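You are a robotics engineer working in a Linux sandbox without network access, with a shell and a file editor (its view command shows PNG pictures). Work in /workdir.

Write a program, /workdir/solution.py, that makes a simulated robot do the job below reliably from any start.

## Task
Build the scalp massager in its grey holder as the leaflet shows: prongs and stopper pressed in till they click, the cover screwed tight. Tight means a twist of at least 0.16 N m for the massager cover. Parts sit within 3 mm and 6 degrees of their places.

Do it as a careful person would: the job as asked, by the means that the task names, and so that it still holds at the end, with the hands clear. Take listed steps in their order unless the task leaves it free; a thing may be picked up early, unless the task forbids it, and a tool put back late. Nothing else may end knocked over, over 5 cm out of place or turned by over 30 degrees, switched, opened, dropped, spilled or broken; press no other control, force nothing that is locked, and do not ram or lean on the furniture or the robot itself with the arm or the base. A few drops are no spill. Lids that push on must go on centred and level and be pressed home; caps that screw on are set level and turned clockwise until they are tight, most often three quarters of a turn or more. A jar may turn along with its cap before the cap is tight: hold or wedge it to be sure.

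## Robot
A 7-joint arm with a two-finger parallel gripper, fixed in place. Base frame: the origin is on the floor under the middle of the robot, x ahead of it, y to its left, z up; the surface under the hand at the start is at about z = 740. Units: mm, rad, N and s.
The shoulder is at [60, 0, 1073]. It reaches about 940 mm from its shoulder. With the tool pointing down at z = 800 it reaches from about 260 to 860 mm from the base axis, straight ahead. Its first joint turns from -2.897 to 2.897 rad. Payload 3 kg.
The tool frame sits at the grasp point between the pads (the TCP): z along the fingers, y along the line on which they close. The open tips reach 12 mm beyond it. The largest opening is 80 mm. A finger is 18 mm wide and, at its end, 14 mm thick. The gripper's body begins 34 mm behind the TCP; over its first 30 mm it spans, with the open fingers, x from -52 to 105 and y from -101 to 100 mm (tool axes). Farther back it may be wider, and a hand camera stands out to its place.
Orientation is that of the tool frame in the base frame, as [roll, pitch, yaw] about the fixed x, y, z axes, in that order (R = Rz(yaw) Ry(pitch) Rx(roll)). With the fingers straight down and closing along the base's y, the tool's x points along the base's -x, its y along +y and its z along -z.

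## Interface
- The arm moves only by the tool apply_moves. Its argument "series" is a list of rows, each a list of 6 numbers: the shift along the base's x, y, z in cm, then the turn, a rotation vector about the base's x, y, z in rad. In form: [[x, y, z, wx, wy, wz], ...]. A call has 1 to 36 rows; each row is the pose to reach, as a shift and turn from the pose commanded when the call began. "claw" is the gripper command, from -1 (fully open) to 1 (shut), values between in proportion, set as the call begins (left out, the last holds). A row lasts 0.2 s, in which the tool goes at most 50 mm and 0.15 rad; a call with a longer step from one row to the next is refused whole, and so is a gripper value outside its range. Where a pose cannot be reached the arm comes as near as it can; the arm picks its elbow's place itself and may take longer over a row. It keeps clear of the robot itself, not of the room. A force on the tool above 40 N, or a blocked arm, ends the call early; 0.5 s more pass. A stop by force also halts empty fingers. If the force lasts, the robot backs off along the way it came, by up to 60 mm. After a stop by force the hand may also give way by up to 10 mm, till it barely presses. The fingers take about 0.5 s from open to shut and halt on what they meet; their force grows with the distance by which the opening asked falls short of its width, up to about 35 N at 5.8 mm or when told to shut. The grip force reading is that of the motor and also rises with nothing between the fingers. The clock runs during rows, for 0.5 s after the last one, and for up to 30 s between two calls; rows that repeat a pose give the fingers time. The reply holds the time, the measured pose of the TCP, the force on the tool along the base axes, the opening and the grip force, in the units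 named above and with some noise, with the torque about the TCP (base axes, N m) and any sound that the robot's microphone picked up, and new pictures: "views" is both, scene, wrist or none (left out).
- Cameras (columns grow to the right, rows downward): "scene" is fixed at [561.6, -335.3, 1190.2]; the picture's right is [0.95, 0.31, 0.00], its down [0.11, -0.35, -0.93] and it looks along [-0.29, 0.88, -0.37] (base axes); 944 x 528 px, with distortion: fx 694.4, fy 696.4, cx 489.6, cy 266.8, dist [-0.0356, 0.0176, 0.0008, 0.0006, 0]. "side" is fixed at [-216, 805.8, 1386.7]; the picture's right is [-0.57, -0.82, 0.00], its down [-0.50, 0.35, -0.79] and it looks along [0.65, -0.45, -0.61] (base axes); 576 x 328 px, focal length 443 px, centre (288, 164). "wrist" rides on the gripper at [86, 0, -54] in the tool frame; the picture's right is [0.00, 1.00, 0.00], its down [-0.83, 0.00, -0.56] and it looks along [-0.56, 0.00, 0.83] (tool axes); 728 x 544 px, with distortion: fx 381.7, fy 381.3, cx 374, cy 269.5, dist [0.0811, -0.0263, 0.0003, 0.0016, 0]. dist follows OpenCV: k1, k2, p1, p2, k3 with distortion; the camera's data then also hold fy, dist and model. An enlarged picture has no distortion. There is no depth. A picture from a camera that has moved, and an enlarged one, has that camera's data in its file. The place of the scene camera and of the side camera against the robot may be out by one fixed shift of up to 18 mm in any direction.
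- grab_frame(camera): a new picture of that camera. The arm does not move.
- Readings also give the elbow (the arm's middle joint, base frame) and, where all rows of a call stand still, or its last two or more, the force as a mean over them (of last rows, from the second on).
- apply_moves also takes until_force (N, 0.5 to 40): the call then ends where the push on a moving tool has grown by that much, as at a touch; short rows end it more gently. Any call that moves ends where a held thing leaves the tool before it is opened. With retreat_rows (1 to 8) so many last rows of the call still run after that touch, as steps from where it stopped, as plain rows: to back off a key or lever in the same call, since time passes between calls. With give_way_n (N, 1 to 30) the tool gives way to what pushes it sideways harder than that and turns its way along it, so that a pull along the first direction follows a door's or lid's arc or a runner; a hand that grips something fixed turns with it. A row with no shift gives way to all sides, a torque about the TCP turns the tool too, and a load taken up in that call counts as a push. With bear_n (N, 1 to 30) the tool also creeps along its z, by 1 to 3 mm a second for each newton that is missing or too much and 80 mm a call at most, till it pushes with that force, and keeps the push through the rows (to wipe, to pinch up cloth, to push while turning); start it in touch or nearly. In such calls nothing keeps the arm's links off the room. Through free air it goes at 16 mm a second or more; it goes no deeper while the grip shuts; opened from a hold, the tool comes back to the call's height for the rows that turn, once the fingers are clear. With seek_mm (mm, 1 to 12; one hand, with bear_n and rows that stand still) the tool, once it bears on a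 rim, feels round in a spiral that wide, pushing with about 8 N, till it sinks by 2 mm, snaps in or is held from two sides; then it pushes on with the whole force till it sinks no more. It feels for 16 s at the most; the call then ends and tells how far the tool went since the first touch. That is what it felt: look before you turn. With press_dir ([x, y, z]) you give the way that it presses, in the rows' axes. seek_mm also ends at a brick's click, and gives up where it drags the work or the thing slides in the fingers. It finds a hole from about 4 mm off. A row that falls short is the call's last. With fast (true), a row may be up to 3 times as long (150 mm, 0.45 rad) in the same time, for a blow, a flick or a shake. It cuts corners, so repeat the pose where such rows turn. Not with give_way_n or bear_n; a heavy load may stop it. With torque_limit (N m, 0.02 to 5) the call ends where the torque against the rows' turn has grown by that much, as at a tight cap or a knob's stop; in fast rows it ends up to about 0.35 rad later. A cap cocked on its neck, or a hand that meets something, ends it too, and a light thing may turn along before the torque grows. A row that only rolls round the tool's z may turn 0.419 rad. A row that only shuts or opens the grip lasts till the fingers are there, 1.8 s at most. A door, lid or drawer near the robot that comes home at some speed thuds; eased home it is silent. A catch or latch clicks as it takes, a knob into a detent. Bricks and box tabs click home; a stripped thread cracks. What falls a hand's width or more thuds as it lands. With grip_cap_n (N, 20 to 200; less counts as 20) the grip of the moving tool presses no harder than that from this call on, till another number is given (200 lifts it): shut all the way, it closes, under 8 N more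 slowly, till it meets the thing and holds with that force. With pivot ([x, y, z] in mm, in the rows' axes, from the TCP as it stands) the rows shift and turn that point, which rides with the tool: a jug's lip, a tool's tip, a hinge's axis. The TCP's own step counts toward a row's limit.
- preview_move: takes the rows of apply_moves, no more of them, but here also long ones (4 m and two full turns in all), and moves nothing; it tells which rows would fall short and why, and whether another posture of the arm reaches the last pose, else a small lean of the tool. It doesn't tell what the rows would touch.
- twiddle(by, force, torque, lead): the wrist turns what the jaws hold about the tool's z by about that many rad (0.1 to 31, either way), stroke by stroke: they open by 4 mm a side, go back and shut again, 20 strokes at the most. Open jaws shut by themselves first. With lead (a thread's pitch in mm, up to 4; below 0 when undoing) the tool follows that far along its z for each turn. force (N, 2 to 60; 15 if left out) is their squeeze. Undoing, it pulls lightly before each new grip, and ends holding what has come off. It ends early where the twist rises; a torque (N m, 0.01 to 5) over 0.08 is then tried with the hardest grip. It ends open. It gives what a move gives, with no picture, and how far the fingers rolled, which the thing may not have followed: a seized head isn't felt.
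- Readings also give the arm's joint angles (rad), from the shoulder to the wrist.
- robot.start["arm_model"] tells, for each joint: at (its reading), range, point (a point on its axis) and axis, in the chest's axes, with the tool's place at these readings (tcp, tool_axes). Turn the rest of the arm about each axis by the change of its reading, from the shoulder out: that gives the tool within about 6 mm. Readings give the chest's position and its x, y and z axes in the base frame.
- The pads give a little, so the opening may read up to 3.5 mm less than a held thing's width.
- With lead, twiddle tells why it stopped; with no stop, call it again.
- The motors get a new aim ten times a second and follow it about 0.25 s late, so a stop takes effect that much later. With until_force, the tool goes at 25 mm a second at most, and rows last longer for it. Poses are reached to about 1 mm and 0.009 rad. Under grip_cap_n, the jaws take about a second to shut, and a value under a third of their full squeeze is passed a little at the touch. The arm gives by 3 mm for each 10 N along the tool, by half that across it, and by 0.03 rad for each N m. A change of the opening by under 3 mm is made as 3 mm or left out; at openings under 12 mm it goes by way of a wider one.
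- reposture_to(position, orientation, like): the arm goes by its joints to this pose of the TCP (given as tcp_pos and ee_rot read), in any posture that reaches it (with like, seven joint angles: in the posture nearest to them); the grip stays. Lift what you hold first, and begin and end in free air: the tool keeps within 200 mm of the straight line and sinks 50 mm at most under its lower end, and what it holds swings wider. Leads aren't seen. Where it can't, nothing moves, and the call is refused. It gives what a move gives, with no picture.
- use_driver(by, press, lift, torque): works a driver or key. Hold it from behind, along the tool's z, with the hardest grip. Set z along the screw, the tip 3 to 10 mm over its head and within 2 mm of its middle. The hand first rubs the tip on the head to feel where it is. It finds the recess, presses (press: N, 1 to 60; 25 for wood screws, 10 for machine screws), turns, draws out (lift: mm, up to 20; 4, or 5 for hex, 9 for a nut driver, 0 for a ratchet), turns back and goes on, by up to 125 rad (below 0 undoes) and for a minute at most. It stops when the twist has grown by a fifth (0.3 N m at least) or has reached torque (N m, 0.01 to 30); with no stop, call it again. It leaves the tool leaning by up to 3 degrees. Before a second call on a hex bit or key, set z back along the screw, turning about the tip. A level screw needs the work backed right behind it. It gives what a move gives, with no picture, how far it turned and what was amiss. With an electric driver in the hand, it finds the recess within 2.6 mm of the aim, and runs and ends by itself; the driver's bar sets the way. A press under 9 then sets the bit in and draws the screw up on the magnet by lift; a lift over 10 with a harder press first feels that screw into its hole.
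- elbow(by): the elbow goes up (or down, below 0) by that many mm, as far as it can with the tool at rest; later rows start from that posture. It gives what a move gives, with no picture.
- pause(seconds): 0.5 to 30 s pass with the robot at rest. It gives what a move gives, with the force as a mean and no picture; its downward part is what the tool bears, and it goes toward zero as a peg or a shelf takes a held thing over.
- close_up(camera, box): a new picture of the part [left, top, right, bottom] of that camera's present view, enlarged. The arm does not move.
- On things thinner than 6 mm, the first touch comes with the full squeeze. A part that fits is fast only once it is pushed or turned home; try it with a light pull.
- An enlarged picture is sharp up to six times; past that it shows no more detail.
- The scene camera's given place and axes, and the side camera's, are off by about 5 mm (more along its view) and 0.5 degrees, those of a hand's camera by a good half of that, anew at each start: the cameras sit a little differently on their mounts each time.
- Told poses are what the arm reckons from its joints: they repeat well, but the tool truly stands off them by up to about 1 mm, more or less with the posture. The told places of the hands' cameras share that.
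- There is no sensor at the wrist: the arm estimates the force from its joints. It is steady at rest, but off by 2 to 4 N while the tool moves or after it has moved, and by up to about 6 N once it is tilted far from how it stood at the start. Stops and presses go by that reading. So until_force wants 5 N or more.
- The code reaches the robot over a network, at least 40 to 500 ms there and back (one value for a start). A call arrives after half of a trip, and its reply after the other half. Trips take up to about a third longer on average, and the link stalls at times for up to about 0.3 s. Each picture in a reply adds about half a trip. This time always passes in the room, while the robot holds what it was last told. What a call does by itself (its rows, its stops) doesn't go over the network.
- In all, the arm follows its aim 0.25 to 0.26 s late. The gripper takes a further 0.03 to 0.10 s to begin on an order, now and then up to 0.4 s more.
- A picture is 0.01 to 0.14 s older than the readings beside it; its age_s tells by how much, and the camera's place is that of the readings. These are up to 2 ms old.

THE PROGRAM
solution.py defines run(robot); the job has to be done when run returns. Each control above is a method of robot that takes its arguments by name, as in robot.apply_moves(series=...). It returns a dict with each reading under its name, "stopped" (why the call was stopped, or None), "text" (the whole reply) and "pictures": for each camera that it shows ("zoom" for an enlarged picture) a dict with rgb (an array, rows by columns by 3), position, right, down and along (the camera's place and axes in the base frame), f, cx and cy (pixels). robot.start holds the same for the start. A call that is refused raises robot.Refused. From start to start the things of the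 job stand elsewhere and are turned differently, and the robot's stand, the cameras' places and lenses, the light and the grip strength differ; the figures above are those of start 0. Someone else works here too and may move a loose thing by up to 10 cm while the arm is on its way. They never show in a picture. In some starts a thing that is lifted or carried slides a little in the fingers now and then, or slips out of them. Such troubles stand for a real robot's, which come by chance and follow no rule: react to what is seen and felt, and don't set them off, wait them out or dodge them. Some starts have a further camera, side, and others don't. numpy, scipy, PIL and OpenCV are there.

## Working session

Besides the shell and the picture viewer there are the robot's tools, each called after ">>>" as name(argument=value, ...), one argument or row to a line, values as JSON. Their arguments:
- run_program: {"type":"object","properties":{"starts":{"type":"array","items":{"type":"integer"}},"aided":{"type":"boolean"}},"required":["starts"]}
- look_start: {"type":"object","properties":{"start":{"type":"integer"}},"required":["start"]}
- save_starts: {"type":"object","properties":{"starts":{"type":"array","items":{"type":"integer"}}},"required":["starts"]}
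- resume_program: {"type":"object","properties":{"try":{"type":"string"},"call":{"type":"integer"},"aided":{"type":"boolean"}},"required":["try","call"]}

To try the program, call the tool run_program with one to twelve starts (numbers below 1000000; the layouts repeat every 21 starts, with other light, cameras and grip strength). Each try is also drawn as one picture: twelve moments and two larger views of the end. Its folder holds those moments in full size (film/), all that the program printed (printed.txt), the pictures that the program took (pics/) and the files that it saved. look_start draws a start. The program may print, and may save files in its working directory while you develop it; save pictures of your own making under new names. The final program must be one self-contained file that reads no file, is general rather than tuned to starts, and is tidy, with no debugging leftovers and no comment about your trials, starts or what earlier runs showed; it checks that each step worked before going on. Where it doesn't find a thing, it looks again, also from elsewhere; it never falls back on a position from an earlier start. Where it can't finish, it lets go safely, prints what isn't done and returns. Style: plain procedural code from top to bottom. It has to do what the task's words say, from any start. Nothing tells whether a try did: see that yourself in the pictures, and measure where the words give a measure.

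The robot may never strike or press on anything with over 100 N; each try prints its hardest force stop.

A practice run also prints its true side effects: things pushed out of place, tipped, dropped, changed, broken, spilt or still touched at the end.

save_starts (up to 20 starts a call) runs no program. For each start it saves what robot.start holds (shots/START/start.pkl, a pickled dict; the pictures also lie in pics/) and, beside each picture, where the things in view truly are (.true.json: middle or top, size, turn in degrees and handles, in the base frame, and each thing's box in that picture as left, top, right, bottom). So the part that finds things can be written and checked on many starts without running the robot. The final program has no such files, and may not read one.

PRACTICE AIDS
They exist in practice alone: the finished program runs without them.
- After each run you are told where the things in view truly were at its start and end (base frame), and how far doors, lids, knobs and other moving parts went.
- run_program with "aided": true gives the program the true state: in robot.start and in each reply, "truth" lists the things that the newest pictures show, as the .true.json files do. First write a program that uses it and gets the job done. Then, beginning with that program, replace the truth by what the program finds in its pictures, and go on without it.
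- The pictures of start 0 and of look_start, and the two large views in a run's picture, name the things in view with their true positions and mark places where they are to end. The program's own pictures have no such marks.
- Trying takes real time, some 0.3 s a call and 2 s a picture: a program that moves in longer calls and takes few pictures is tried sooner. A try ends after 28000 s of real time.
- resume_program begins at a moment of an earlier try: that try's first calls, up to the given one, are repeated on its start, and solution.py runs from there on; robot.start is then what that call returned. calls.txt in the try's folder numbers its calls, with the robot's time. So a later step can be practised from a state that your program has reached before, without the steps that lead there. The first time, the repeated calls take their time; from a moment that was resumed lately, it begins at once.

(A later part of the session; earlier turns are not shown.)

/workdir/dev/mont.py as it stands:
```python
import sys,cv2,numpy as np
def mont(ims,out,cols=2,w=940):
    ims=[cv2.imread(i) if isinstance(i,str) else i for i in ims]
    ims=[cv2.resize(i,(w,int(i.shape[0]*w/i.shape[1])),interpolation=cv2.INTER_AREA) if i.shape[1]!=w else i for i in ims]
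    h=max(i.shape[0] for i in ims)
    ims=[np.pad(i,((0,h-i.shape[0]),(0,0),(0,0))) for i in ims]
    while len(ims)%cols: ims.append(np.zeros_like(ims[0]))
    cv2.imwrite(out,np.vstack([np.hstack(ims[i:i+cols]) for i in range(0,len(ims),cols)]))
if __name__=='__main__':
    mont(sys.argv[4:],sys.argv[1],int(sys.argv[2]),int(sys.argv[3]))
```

```bash
cd /workdir
cat > dev/a_head.py <<'EOF'
"""Build the scalp massager in its holder: plate, five prongs, tank, cover, stopper.

Lengths are in mm, and poses are 4 x 4 matrices in the base frame.
"""
import itertools

import cv2
import numpy as np
from scipy.ndimage import map_coordinates
from scipy.optimize import least_squares
from scipy.spatial.transform import Rotation

TABLE = 740.0
UP = np.array([0.0, 0.0, 1.0])

arm = {}     # the robot, its model and its latest readings
world = {}   # what the pictures have shown so far


class Trouble(Exception):
    """A step did not go as planned; it may be tried again after a new look."""


# ---------------------------------------------------------------- poses

def pose(position=(0, 0, 0), axes=np.eye(3)):
    result = np.eye(4)
    result[:3, :3], result[:3, 3] = axes, position
    return result


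def turn(axis, degrees):
    return pose(axes=Rotation.from_euler(axis, degrees, degrees=True).as_matrix())


def flat(x, y, z, yaw=0.0):
    return pose((x, y, z)) @ turn('z', yaw)


def raised(place, height):
    return pose(UP * height) @ place


def apply(place, points):
    """Points in the frame of one pose, or of each of a stack of poses, in base coordinates."""
    points = np.asarray(points, float)
    origin = place[..., :3, 3] if points.ndim == 1 else place[..., None, :3, 3]
    return points @ np.swapaxes(place[..., :3, :3], -1, -2) + origin


def inv(place):
    return np.linalg.inv(place)


def unit(vector):
    return vector / (np.linalg.norm(vector, axis=-1, keepdims=True) + 1e-12)


def bearing(vector):
    return np.degrees(np.arctan2(vector[1], vector[0]))


def heading(yaw):
    return turn('z', yaw)[:3, 0]


def apart(one, other):
    """The distance (mm) and the angle (rad) between two poses."""
    angle = Rotation.from_matrix(one[:3, :3] @ other[:3, :3].T).magnitude()
    return np.linalg.norm(one[:3, 3] - other[:3, 3]), angle


def lean(place):
    """Degrees between a pose's z axis and the vertical."""
    return np.degrees(np.arccos(np.clip(place[2, 2], -1, 1)))


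def hand_down(position, yaw, tilt=0.0, roll=0.0):
    """A tool pose with the fingers down and the camera toward yaw; a tilt above 0 raises the camera."""
    return flat(*position, yaw) @ turn('x', 180 + roll) @ turn('y', tilt)


def between(start, end, shares):
    """Poses on the straight way from start to end."""
    shares = np.asarray(shares, float)[:, None]
    spin = Rotation.from_matrix(end[:3, :3] @ start[:3, :3].T).as_rotvec()
    result = np.tile(start, (len(shares), 1, 1))
    result[:, :3, :3] = Rotation.from_rotvec(shares * spin).as_matrix() @ start[:3, :3]
    result[:, :3, 3] += shares * (end[:3, 3] - start[:3, 3])
    return result


EOF
cat > dev/b_kin.py <<'EOF'
# ---------------------------------------------------------------- the arm's kinematics

def learn_arm(start):
    model = start['arm_model']
    chest = pose(start['chest position'], np.array(start['chest axes']).T)
    arm['zero'] = np.array(model['at'])
    arm['low'], arm['high'] = np.array(model['range']).T
    arm['points'] = apply(chest, model['point'])
    arm['axes'] = unit(np.array(model['axis']) @ chest[:3, :3].T)
    arm['zero tool'] = pose(start['tcp_pos'], Rotation.from_euler('xyz', start['ee_rot']).as_matrix())


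def forward(joints):
    """For a stack of postures: a point on each joint's axis, the axes, and the tool poses."""
    link = np.tile(np.eye(4), (len(joints), 1, 1))
    points, axes = [], []
    for j, (point, axis) in enumerate(zip(arm['points'], arm['axes'])):
        points.append(apply(link, point))
        axes.append(link[:, :3, :3] @ axis)
        step = np.tile(np.eye(4), (len(joints), 1, 1))
        step[:, :3, :3] = Rotation.from_rotvec((joints[:, j] - arm['zero'][j])[:, None] * axis).as_matrix()
        step[:, :3, 3] = point - step[:, :3, :3] @ point
        link = link @ step
    return np.stack(points, 1), np.stack(axes, 1), link @ arm['zero tool']


def joint_room(joints):
    """How far each posture stays from the joints' ends and from a stretched elbow (rad)."""
    room = np.minimum(joints - arm['low'], arm['high'] - joints).min(-1)
    return np.minimum(room, joints[..., 3] - 0.5)


def solve(targets, joints, steps=8, relax=False):
    """Postures for a stack of tool poses by the least joint motion, and whether they get there.

    With relax, the spare freedom is used to keep the joints off their ends and the elbow up.
    """
    joints = np.array(joints, float)
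    for step in range(steps + 1):
        points, axes, tools = forward(joints)
        spin = Rotation.from_matrix(targets[..., :3, :3] @ np.swapaxes(tools[:, :3, :3], 1, 2)).as_rotvec()
        error = np.c_[(targets[..., :3, 3] - tools[:, :3, 3]) / 300, spin]
        if step == steps:
            return joints, np.linalg.norm(error, axis=1) < 0.004
        jacobian = np.concatenate([np.cross(axes, tools[:, None, :3, 3] - points) / 300, axes], 2)
        across = np.swapaxes(jacobian, 1, 2)
        inverse = jacobian @ np.linalg.inv(across @ jacobian + 0.001 * np.eye(6))
        change = (inverse @ error[..., None])[..., 0]
        if relax and step < steps - 6:
            wish = np.exp(4 * (arm['low'] - joints)) - np.exp(4 * (joints - arm['high']))
            wish[:, 2] -= 0.08 * joints[:, 2]
            change += wish - (inverse @ across @ wish[..., None])[..., 0]
        change /= np.maximum(1, np.abs(change).max(1, keepdims=True) / 0.4)
        joints = np.clip(joints + change, arm['low'], arm['high'])


def seed_postures(target):
    swing = np.radians(bearing(target[:3, 3] - arm['points'][0]))
    seeds = [[swing + side, 0.5, -1.2 * side, 1.9, bend, 0.8, roll]
             for side, bend in ((0, 0), (0.6, 1.2), (-0.6, -1.2), (0.5, -1.2), (-0.5, 1.2))
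             for roll in (1.0, -1.0, -2.8)]
    return np.array(seeds + [arm['joints']])


EOF
cat > /tmp/k.py <<'EOF'
exec(open('/workdir/dev/a_head.py').read()+open('/workdir/dev/b_kin.py').read())
import pickle,time
np.set_printoptions(precision=2,suppress=True,linewidth=150)
st=pickle.load(open('/workdir/shots/7/start.pkl','rb')); learn_arm(st); arm['joints']=arm['zero']
L=[l for l in pickle.load(open('/workdir/runs/004_start7/log.pkl','rb')) if l['tag'].endswith('full')]
Q=np.array([l['q'] for l in L]); T=np.array([pose(l['p'],l['R']) for l in L])
F=forward(Q)[2]; print(np.array([apart(a,b) for a,b in zip(F,T)]).max(0))
for i in range(len(L)-1):
    q=Q[i:i+1]
    for P in between(T[i],T[i+1],np.linspace(0,1,20)): q,ok=solve(P[None],q,3)
    print(ok,q[0]-Q[i+1],'moved',abs(Q[i+1]-Q[i]).max().round(2))
t=time.time(); q,ok=solve(T[3][None],seed_postures(T[3]),40,True); print(time.time()-t); print(np.c_[q,ok,joint_room(q)][:8])
EOF
python3 /tmp/k.py
```

```text
[1.24 0.  ]
[ True] [ 0.02 -0.   -0.02  0.    0.    0.   -0.  ] moved 1.34
[ True] [-0.03  0.    0.03  0.   -0.01  0.    0.01] moved 1.23
[ True] [ 0. -0.  0.  0.  0. -0.  0.] moved 1.25
[ True] [ 0.02 -0.   -0.02  0.   -0.01 -0.    0.01] moved 1.12
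[ True] [ 0.03 -0.   -0.03 -0.    0.01  0.   -0.01] moved 1.1
[ True] [-0.02 -0.    0.03  0.01 -0.02 -0.    0.01] moved 1.52
[ True] [-0.02 -0.    0.02 -0.   -0.01  0.    0.  ] moved 1.48
[ True] [-0. -0. -0.  0. -0.  0.  0.] moved 1.24
[ True] [-0.01 -0.    0.01  0.   -0.01 -0.    0.01] moved 1.12
[ True] [ 0.02 -0.   -0.02 -0.   -0.01  0.    0.01] moved 1.17
[ True] [-0.03 -0.    0.03  0.   -0.01  0.    0.01] moved 1.41
[ True] [ 0.02  0.   -0.02  0.    0.01  0.   -0.01] moved 1.13
[ True] [-0.02 -0.    0.02  0.   -0.01  0.    0.01] moved 1.34
[ True] [ 0.01  0.   -0.01  0.    0.01 -0.   -0.  ] moved 1.36
[ True] [ 0.03 -0.04 -0.02  0.08  0.01 -0.03 -0.01] moved 1.58
[False] [-1.19  1.42  0.5  -2.21  0.43  2.24  0.94] moved 1.86
[ True] [ 0. -0. -0.  0.  0.  0. -0.] moved 1.14
[ True] [ 0.04 -0.07 -0.01  0.14 -0.   -0.06 -0.01] moved 1.44
[False] [-0.78  1.21  0.29 -1.78  0.22  1.86  0.66] moved 1.47
[ True] [ 0.01  0.   -0.02  0.    0.02  0.   -0.01] moved 1.17
0.013060331344604492
[[ 1.37  0.52  0.07  1.82 -0.03  1.39  0.02  1.    1.21]
 [ 1.45  0.52 -0.02  1.82  0.01  1.39 -0.01  1.    1.21]
 [ 1.53  0.52 -0.1   1.82  0.05  1.39 -0.04  1.    1.2 ]
 [ 1.52  0.52 -0.1   1.82  0.05  1.39 -0.03  1.    1.2 ]
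 [ 1.56  0.53 -0.14  1.82  0.06  1.39 -0.05  1.    1.2 ]
 [ 1.63  0.53 -0.22  1.82  0.1   1.39 -0.08  1.    1.19]
 [ 1.21  0.54  0.25  1.82 -0.11  1.39  0.08  1.    1.19]
 [ 1.28  0.53  0.17  1.82 -0.07  1.39  0.06  1.    1.2 ]]
```

```bash
cd /workdir; cat > /tmp/c.py <<'EOF'
import pickle,json,cv2,numpy as np
import matplotlib
EOF
python3 /tmp/c.py 2>&1 | tail -1; cat > /tmp/c.py <<'EOF'
import pickle,json,cv2,numpy as np
rows=[]
for s in range(20):
    d=pickle.load(open(f'shots/{s}/start.pkl','rb'))
    out=f'{s:2d}'
    for cam in ('wrist','scene'):
        im=d['pictures'][cam]['rgb']; lg=np.log(cv2.GaussianBlur(im,(0,0),1).astype(np.float32)+8); a=lg[...,0]-lg[...,1]; b=lg[...,1]-lg[...,2]
        th=json.load(open(f'shots/{s}/pics/000_{cam}.true.json'))['things']
        w=(a>0.05)&(b>.15)&(b<.7)&(a<.35); o=f' | {cam[0]} wood {np.median(a[w]):.2f},{np.median(b[w]):.2f},{np.median(im[...,1][w]):3.0f}'
        for name,f in (('oil tank',b),('massager cover',-a),('roller prong',a-b)):
            v=[]
            for t in th:
                if t['name']==name:
                    x0,y0,x1,y1=t['box']; ff=f[y0:y1,x0:x1]; 
                    if ff.size<20: continue
                    m=ff>=np.percentile(ff,80 if 'prong' in name else 55); v.append([np.median(a[y0:y1,x0:x1][m]),np.median(b[y0:y1,x0:x1][m])])
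            o+=f' {name.split()[1][:2]} '+('%5.2f,%5.2f'%tuple(np.median(v,0)) if v else ' '*11)
        out+=o
    print(out)
EOF
python3 /tmp/c.py
```

```text
ModuleNotFoundError: No module named 'matplotlib'Traceback (most recent call last):
  File "/tmp/c.py", line 14, in <module>
    x0,y0,x1,y1=t['box']; ff=f[y0:y1,x0:x1];
                ~^^^^^^^
KeyError: 'box'
```

```bash
cd /workdir; sed -i "s/if t\['name'\]==name:/if t['name']==name and 'box' in t:/" /tmp/c.py; python3 /tmp/c.py
```

```text
 0 | w wood 0.11,0.20,140 ta  0.43, 0.97 co -0.80,-0.05 pr  0.42,-0.22 | s wood 0.11,0.21,156 ta  0.45, 0.95 co -0.80,-0.07 pr  0.44,-0.22
 1 | w wood 0.10,0.21,191 ta             co -0.77,-0.03 pr  0.39,-0.15 | s wood 0.09,0.21,152 ta  0.47, 0.97 co -0.79,-0.06 pr  0.37,-0.19
 2 | w wood 0.17,0.22,175 ta  0.58, 0.87 co -0.66,-0.01 pr  0.47,-0.14 | s wood 0.15,0.22,182 ta  0.51, 1.01 co -0.72,-0.01 pr  0.48,-0.12
 3 | w wood 0.10,0.19,174 ta  0.45, 0.73 co -0.78,-0.08 pr  0.42,-0.22 | s wood 0.12,0.20,148 ta  0.48, 0.92 co -0.77,-0.06 pr  0.43,-0.20
 4 | w wood 0.17,0.23,174 ta             co             pr  0.45,-0.18 | s wood 0.16,0.24,186 ta  0.53, 1.08 co -0.70, 0.02 pr  0.48,-0.12
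 5 | w wood 0.18,0.24,144 ta  0.55, 1.05 co -0.69,-0.01 pr  0.48,-0.15 | s wood 0.20,0.28,136 ta  0.59, 1.02 co -0.63, 0.04 pr  0.53,-0.12
 6 | w wood 0.12,0.22,169 ta             co -0.49, 0.12 pr  0.41,-0.13 | s wood 0.13,0.24,188 ta  0.42, 0.91 co -0.66, 0.03 pr  0.51,-0.11
 7 | w wood 0.15,0.24,160 ta  0.48, 0.98 co -0.68, 0.02 pr  0.52,-0.12 | s wood 0.09,0.22,178 ta  0.44, 1.02 co -0.79,-0.04 pr  0.39,-0.17
 8 | w wood 0.07,0.23,152 ta  0.36, 0.92 co -0.81,-0.06 pr  0.40,-0.22 | s wood 0.12,0.21,155 ta  0.45, 0.94 co -0.74,-0.03 pr  0.46,-0.15
 9 | w wood 0.09,0.19,144 ta  0.32, 0.44 co -0.78,-0.09 pr  0.37,-0.22 | s wood 0.12,0.20,158 ta  0.50, 0.87 co -0.72,-0.06 pr  0.45,-0.19
10 | w wood 0.13,0.21,171 ta  0.49, 0.95 co -0.68,-0.04 pr  0.37,-0.15 | s wood 0.11,0.21,176 ta  0.53, 0.86 co -0.66,-0.01 pr  0.44,-0.18
11 | w wood 0.15,0.21,133 ta  0.51, 0.94 co -0.74,-0.06 pr  0.47,-0.21 | s wood 0.13,0.19,136 ta  0.52, 0.88 co -0.72,-0.07 pr  0.48,-0.20
12 | w wood 0.11,0.20,167 ta  0.42, 0.88 co -0.69,-0.01 pr  0.46,-0.17 | s wood 0.12,0.22,165 ta  0.50, 1.00 co -0.76,-0.03 pr  0.44,-0.17
13 | w wood 0.17,0.29,148 ta  0.41, 0.67 co             pr  0.50,-0.14 | s wood 0.14,0.31,142 ta  0.55, 1.01 co -0.64, 0.10 pr  0.52,-0.05
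14 | w wood 0.13,0.26,145 ta             co -0.73, 0.00 pr  0.40,-0.15 | s wood 0.17,0.29,148 ta  0.56, 1.03 co -0.64, 0.06 pr  0.48,-0.10
15 | w wood 0.10,0.22,190 ta  0.47, 1.01 co -0.79,-0.03 pr  0.43,-0.19 | s wood 0.15,0.23,150 ta  0.54, 0.95 co -0.66,-0.02 pr  0.48,-0.15
16 | w wood 0.13,0.22,153 ta  0.46, 0.89 co -0.52, 0.05 pr  0.46,-0.16 | s wood 0.13,0.20,171 ta  0.53, 0.90 co -0.64,-0.01 pr  0.50,-0.15
17 | w wood 0.10,0.20,180 ta  0.43, 0.91 co -0.75,-0.06 pr  0.41,-0.18 | s wood 0.08,0.19,172 ta  0.45, 0.93 co -0.78,-0.07 pr  0.34,-0.17
18 | w wood 0.11,0.19,172 ta  0.17, 0.24 co -0.67,-0.04 pr  0.44,-0.16 | s wood 0.11,0.21,164 ta  0.52, 0.91 co -0.60,-0.04 pr  0.49,-0.15
19 | w wood 0.11,0.22,180 ta  0.47, 0.97 co -0.72,-0.01 pr  0.42,-0.15 | s wood 0.16,0.25,161 ta  0.51, 1.01 co -0.71, 0.02 pr  0.43,-0.11
```

```bash
cd /workdir; ls; ls dev runs; cat dev/a_head.py dev/b_kin.py
```

```text
dev
pics
runs
shots
solution.py
start0
dev:
a_head.py
b_kin.py
lm.py
meas.py
meas2.py
meas3.py
meas4.py
mont.py
x0.py

runs:
002_start0
003_start2
004_start7
005_start7
006_start7
007_start7
008_start7
009_start7
010_start7
"""Build the scalp massager in its holder: plate, five prongs, tank, cover, stopper.

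Lengths are in mm, and poses are 4 x 4 matrices in the base frame.
"""
import itertools

import cv2
import numpy as np
from scipy.ndimage import map_coordinates
from scipy.optimize import least_squares
from scipy.spatial.transform import Rotation

TABLE = 740.0
UP = np.array([0.0, 0.0, 1.0])

arm = {}     # the robot, its model and its latest readings
world = {}   # what the pictures have shown so far


class Trouble(Exception):
    """A step did not go as planned; it may be tried again after a new look."""


# ---------------------------------------------------------------- poses

def pose(position=(0, 0, 0), axes=np.eye(3)):
    result = np.eye(4)
    result[:3, :3], result[:3, 3] = axes, position
    return result


def turn(axis, degrees):
    return pose(axes=Rotation.from_euler(axis, degrees, degrees=True).as_matrix())


def flat(x, y, z, yaw=0.0):
    return pose((x, y, z)) @ turn('z', yaw)


def raised(place, height):
    return pose(UP * height) @ place


def apply(place, points):
    """Points in the frame of one pose, or of each of a stack of poses, in base coordinates."""
    points = np.asarray(points, float)
    origin = place[..., :3, 3] if points.ndim == 1 else place[..., None, :3, 3]
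    return points @ np.swapaxes(place[..., :3, :3], -1, -2) + origin


def inv(place):
    return np.linalg.inv(place)


def unit(vector):
    return vector / (np.linalg.norm(vector, axis=-1, keepdims=True) + 1e-12)


def bearing(vector):
    return np.degrees(np.arctan2(vector[1], vector[0]))


def heading(yaw):
    return turn('z', yaw)[:3, 0]


def apart(one, other):
    """The distance (mm) and the angle (rad) between two poses."""
    angle = Rotation.from_matrix(one[:3, :3] @ other[:3, :3].T).magnitude()
    return np.linalg.norm(one[:3, 3] - other[:3, 3]), angle


def lean(place):
    """Degrees between a pose's z axis and the vertical."""
    return np.degrees(np.arccos(np.clip(place[2, 2], -1, 1)))


def hand_down(position, yaw, tilt=0.0, roll=0.0):
    """A tool pose with the fingers down and the camera toward yaw; a tilt above 0 raises the camera."""
    return flat(*position, yaw) @ turn('x', 180 + roll) @ turn('y', tilt)


def between(start, end, shares):
    """Poses on the straight way from start to end."""
    shares = np.asarray(shares, float)[:, None]
    spin = Rotation.from_matrix(end[:3, :3] @ start[:3, :3].T).as_rotvec()
    result = np.tile(start, (len(shares), 1, 1))
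    result[:, :3, :3] = Rotation.from_rotvec(shares * spin).as_matrix() @ start[:3, :3]
    result[:, :3, 3] += shares * (end[:3, 3] - start[:3, 3])
    return result


# ---------------------------------------------------------------- the arm's kinematics

def learn_arm(start):
    model = start['arm_model']
    chest = pose(start['chest position'], np.array(start['chest axes']).T)
    arm['zero'] = np.array(model['at'])
    arm['low'], arm['high'] = np.array(model['range']).T
    arm['points'] = apply(chest, model['point'])
    arm['axes'] = unit(np.array(model['axis']) @ chest[:3, :3].T)
    arm['zero tool'] = pose(start['tcp_pos'], Rotation.from_euler('xyz', start['ee_rot']).as_matrix())


def forward(joints):
    """For a stack of postures: a point on each joint's axis, the axes, and the tool poses."""
    link = np.tile(np.eye(4), (len(joints), 1, 1))
    points, axes = [], []
    for j, (point, axis) in enumerate(zip(arm['points'], arm['axes'])):
        points.append(apply(link, point))
        axes.append(link[:, :3, :3] @ axis)
        step = np.tile(np.eye(4), (len(joints), 1, 1))
        step[:, :3, :3] = Rotation.from_rotvec((joints[:, j] - arm['zero'][j])[:, None] * axis).as_matrix()
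        step[:, :3, 3] = point - step[:, :3, :3] @ point
        link = link @ step
    return np.stack(points, 1), np.stack(axes, 1), link @ arm['zero tool']


def joint_room(joints):
    """How far each posture stays from the joints' ends and from a stretched elbow (rad)."""
    room = np.minimum(joints - arm['low'], arm['high'] - joints).min(-1)
    return np.minimum(room, joints[..., 3] - 0.5)


def solve(targets, joints, steps=8, relax=False):
    """Postures for a stack of tool poses by the least joint motion, and whether they get there.

    With relax, the spare freedom is used to keep the joints off their ends and the elbow up.
    """
    joints = np.array(joints, float)
    for step in range(steps + 1):
        points, axes, tools = forward(joints)
        spin = Rotation.from_matrix(targets[..., :3, :3] @ np.swapaxes(tools[:, :3, :3], 1, 2)).as_rotvec()
        error = np.c_[(targets[..., :3, 3] - tools[:, :3, 3]) / 300, spin]
        if step == steps:
            return joints, np.linalg.norm(error, axis=1) < 0.004
        jacobian = np.concatenate([np.cross(axes, tools[:, None, :3, 3] - points) / 300, axes], 2)
        across = np.swapaxes(jacobian, 1, 2)
        inverse = jacobian @ np.linalg.inv(across @ jacobian + 0.001 * np.eye(6))
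        change = (inverse @ error[..., None])[..., 0]
        if relax and step < steps - 6:
            wish = np.exp(4 * (arm['low'] - joints)) - np.exp(4 * (joints - arm['high']))
            wish[:, 2] -= 0.08 * joints[:, 2]
            change += wish - (inverse @ across @ wish[..., None])[..., 0]
        change /= np.maximum(1, np.abs(change).max(1, keepdims=True) / 0.4)
        joints = np.clip(joints + change, arm['low'], arm['high'])


def seed_postures(target):
    swing = np.radians(bearing(target[:3, 3] - arm['points'][0]))
    seeds = [[swing + side, 0.5, -1.2 * side, 1.9, bend, 0.8, roll]
             for side, bend in ((0, 0), (0.6, 1.2), (-0.6, -1.2), (0.5, -1.2), (-0.5, 1.2))
             for roll in (1.0, -1.0, -2.8)]
    return np.array(seeds + [arm['joints']])
```

```bash
cd /workdir; cat dev/x0.py; cat dev/lm.py; cat shots/7/pics/000_scene.true.json | head -c 5000
```

```text
import numpy as np, pickle
from scipy.spatial.transform import Rotation as Rot
S={}
def note(r):
    S['r']=r; S['p']=np.array(r['tcp_pos'],float); S['R']=Rot.from_euler('xyz',r['ee_rot']).as_matrix(); return r
def go(robot,p,R=None,step=40,turn=0.13,**kw):
    R=S['R'] if R is None else R
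    while True:
        d=np.array(p,float)-S['p']; w=Rot.from_matrix(R@S['R'].T).as_rotvec()
        n=int(max(np.linalg.norm(d)/step,np.linalg.norm(w)/turn))+1
        rows=[list(d*(i+1)/n/10)+list(w*(i+1)/n) for i in range(min(n,36))]
        r=note(robot.apply_moves(series=rows,**kw))
        if n<=36 or r['stopped']: break
    if r["stopped"]: print("STOP",r["stopped"][:60])
    return r
def down(yaw,tilt=0):
    """tool x points along azimuth yaw; tilt>0 raises the camera side"""
    return Rot.from_euler('z',yaw,degrees=True).as_matrix()@np.diag([1,-1,-1.])@Rot.from_euler('y',tilt,degrees=True).as_matrix()
LOG=[]
def snap(robot,cam='wrist',box=None,tag=''):
    r=robot.close_up(camera=cam,box=[int(b) for b in box]) if box is not None else robot.grab_frame(camera=cam)
    p=r['pictures']['zoom' if box is not None else cam]
    LOG.append(dict(tag=tag,pic=p,p=S['p'],R=S['R'],q=S['r']['joint angles'],opening=S['r']['opening']))
    return p
def proj(pic,X):
    d=np.atleast_2d(X)-pic['position']; z=d@pic['along']
    return np.c_[d@pic['right']/z*pic['f']+pic['cx'],d@pic['down']/z*pic['f']+pic['cy']]
def aim(robot,X,dist,yaw,tilt):
    R=down(yaw,tilt); c=np.array(X,float)-dist*(R@np.array([-.56,0,.83]))
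    go(robot,c-R@np.array([86,0,-54.]),R)
def save(): pickle.dump(LOG,open('log.pkl','wb'))
def brief(tag):
    r=S['r']; print(tag,'t',r['time_s'],r['tcp_pos'],'F',r['ft_force'],'T',r['ft_torque'],'op',r['opening'],r['gripper_force'],bool(r["stopped"]),"|",[l for l in r['text'].split('\n') if not l.startswith("stop") and l.split(":")[0] not in ("mean force",'time_s','tcp_pos','ee_rot','ft_force','ft_torque','opening','gripper_force','joint angles','elbow','chest position','chest axes') and not l.startswith('joints allow')])
def fine(robot,p,R=None,**kw):
    R=S['R'] if R is None else R
    go(robot,p,R,**kw); go(robot,p,R)
def grip(robot,w,**kw):
    return note(robot.apply_moves(series=[[0]*6]*3,claw=1-w/40,**kw))
def zoom_at(robot,pic,X,half,tag):
    u=proj(pic,X)[0]; d=(np.array(X)-pic['position'])@pic['along']; h=half/d*pic['f']
    H,W=pic['rgb'].shape[:2]
    return snap(robot,'wrist' if W==728 else 'scene',[max(0,u[0]-h),max(0,u[1]-h),min(W,u[0]+h),min(H,u[1]+h)],tag)
def scene_at(robot,X,half,tag=''):
    if 'sc' not in S: S['sc']=robot.grab_frame(camera='scene')['pictures']['scene']
    return zoom_at(robot,S['sc'],X,half,tag)
UP=np.array([0,0,1.])
def repost(robot,p,R,like):
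    return note(robot.reposture_to(position=[float(a) for a in p],orientation=[float(a) for a in Rot.from_matrix(R).as_euler('xyz')],like=like))
def unit(deg): return np.array([np.cos(np.radians(deg)),np.sin(np.radians(deg)),0])
def find_prong(pic):
    cal=np.array([-1.63,-2.21,-0.33,-2.67,2.16,-0.62])
    A=np.array([pic['right'],pic['down'],pic['along']]); C=pic['position']+A.T@cal[:3]; A=Rot.from_rotvec(cal[3:]/1000).as_matrix()@A
    im=pic['rgb'].astype(np.float32); m=((im[...,2]-im[...,1])>2)&(im[...,0]-im[...,1]>25)
    import cv2
    n,lab,st,c=cv2.connectedComponentsWithStats(m.astype(np.uint8)); k=1+st[1:,4].argmax()
    v,u=np.nonzero(lab==k); D=np.c_[(u-pic['cx'])/pic['f'],(v-pic['cy'])/pic['f'],np.ones(len(u))]@A
    X=(C+D*((748.5-C[2])/D[:,2])[:,None])[:,:2]; c=X.mean(0); d=np.linalg.svd(X-c,full_matrices=False)[2][0]; s=(X-c)@d
    if (s**3).mean()<0: d=-d; s=-s
    return np.r_[c+d*np.percentile(s,.3),749.2],np.degrees(np.arctan2(d[1],d[0]))
import pickle,sys,cv2,numpy as np,glob
sys.path.insert(0,'/workdir/dev')
from mont import mont
run=glob.glob(f'/workdir/runs/{int(sys.argv[1]):03d}_*')[0]
L=pickle.load(open(run+'/log.pkl','rb'))
idx=[int(a) for a in sys.argv[4:]] or range(len(L))
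mont([L[i]['pic']['rgb'][:,:,::-1].copy() for i in idx],'/tmp/a.png',int(sys.argv[2]),int(sys.argv[3]))
{"time_s": 0.0, "things": [{"name": "prong plate", "centre": [126.0, 473.0, 747.0], "size": [112.0, 81.0, 15.0], "yaw": 17.0, "tilt": 0, "foot_top_z": [740.0, 755.0], "box": [386, 253, 443, 283]}, {"name": "oil tank", "centre": [253.0, 584.0, 776.0], "size": [68.0, 68.0, 72.0], "yaw": -177.0, "tilt": 0, "foot_top_z": [740.0, 812.0], "box": [495, 235, 537, 289]}, {"name": "roller prong", "centre": [395.0, 618.0, 746.0], "size": [14.0, 14.0, 49.0], "yaw": 11.0, "tilt": 83, "foot_top_z": [734.0, 758.0], "box": [592, 291, 602, 314]}, {"name": "roller prong", "centre": [487.0, 477.0, 746.0], "size": [14.0, 14.0, 49.0], "yaw": 18.0, "tilt": 83, "foot_top_z": [734.0, 758.0], "box": [561, 363, 593, 378]}, {"name": "roller prong", "centre": [325.0, 628.0, 746.0], "size": [14.0, 14.0, 49.0], "yaw": -20.0, "tilt": 83, "foot_top_z": [734.0, 758.0], "box": [559, 274, 579, 288]}, {"name": "roller prong", "centre": [554.0, 318.0, 746.0], "size": [14.0, 14.0, 49.0], "yaw": -55.0, "tilt": 83, "foot_top_z": [734.0, 758.0], "box": [502, 442, 542, 474]}, {"name": "roller prong", "centre": [561.0, 454.0, 746.0], "size": [14.0, 14.0, 49.0], "yaw": 3.0, "tilt": 83, "foot_top_z": [734.0, 758.0], "box": [591, 401, 630, 414]}, {"name": "massager cover", "centre": [538.0, 582.0, 774.0], "size": [82.0, 82.0, 68.0], "yaw": -117.0, "tilt": 0, "foot_top_z": [740.0, 808.0], "box": [628, 307, 697, 378]}, {"name": "filler stopper", "centre": [525.0, 365.0, 783.0], "size": [21.0, 21.0, 22.0], "yaw": 180.0, "tilt": 0, "foot_top_z": [772.0, 794.0], "box": [527, 387, 546, 408]}, {"name": "address label", "centre": [-25.0, 463.0, 815.0], "size": [76.0, 80.0, 0.0], "yaw": 0.0, "tilt": 0, "foot_top_z": [814.0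, 816.0], "box": [328, 193, 390, 218]}, {"name": "label feeder", "centre": [-25.0, 506.0, 777.0], "size": [120.0, 118.0, 75.0], "yaw": 0.0, "tilt": 0, "foot_top_z": [740.0, 815.0], "box": [337, 184, 427, 255]}, {"name": "massager leaflet", "centre": [348.0, 768.0, 873.0], "size": [420.0, 193.0, 265.0], "yaw": 2.0, "tilt": 0, "foot_top_z": [740.0, 1005.0], "box": [507, 81, 808, 338]}, {"name": "prong block", "centre": [440.0, 365.0, 760.0], "size": [210.0, 56.0, 40.0], "yaw": 0.0, "tilt": 0, "foot_top_z": [740.0, 780.0], "box": [419, 323, 565, 450]}, {"name": "balm tin", "centre": [-45.0, 355.0, 750.0], "size": [51.0, 51.0, 21.0], "yaw": 0.0, "tilt": 0, "foot_top_z": [740.0, 761.0], "box": [286, 241, 317, 263]}, {"name": "pink mailer right inner wall", "centre": [-137.0, 439.0, 741.0], "handles": [[-116.0, 439.0, 741.0]], "moves": "turns", "axis": [0.0, -1.0, 0.0], "pivot": [-166.0, 439.0, 741.0], "now": 0.0, "shut_open": [90.0, 0.0], "box": [289, 214, 343, 241]}]}
```

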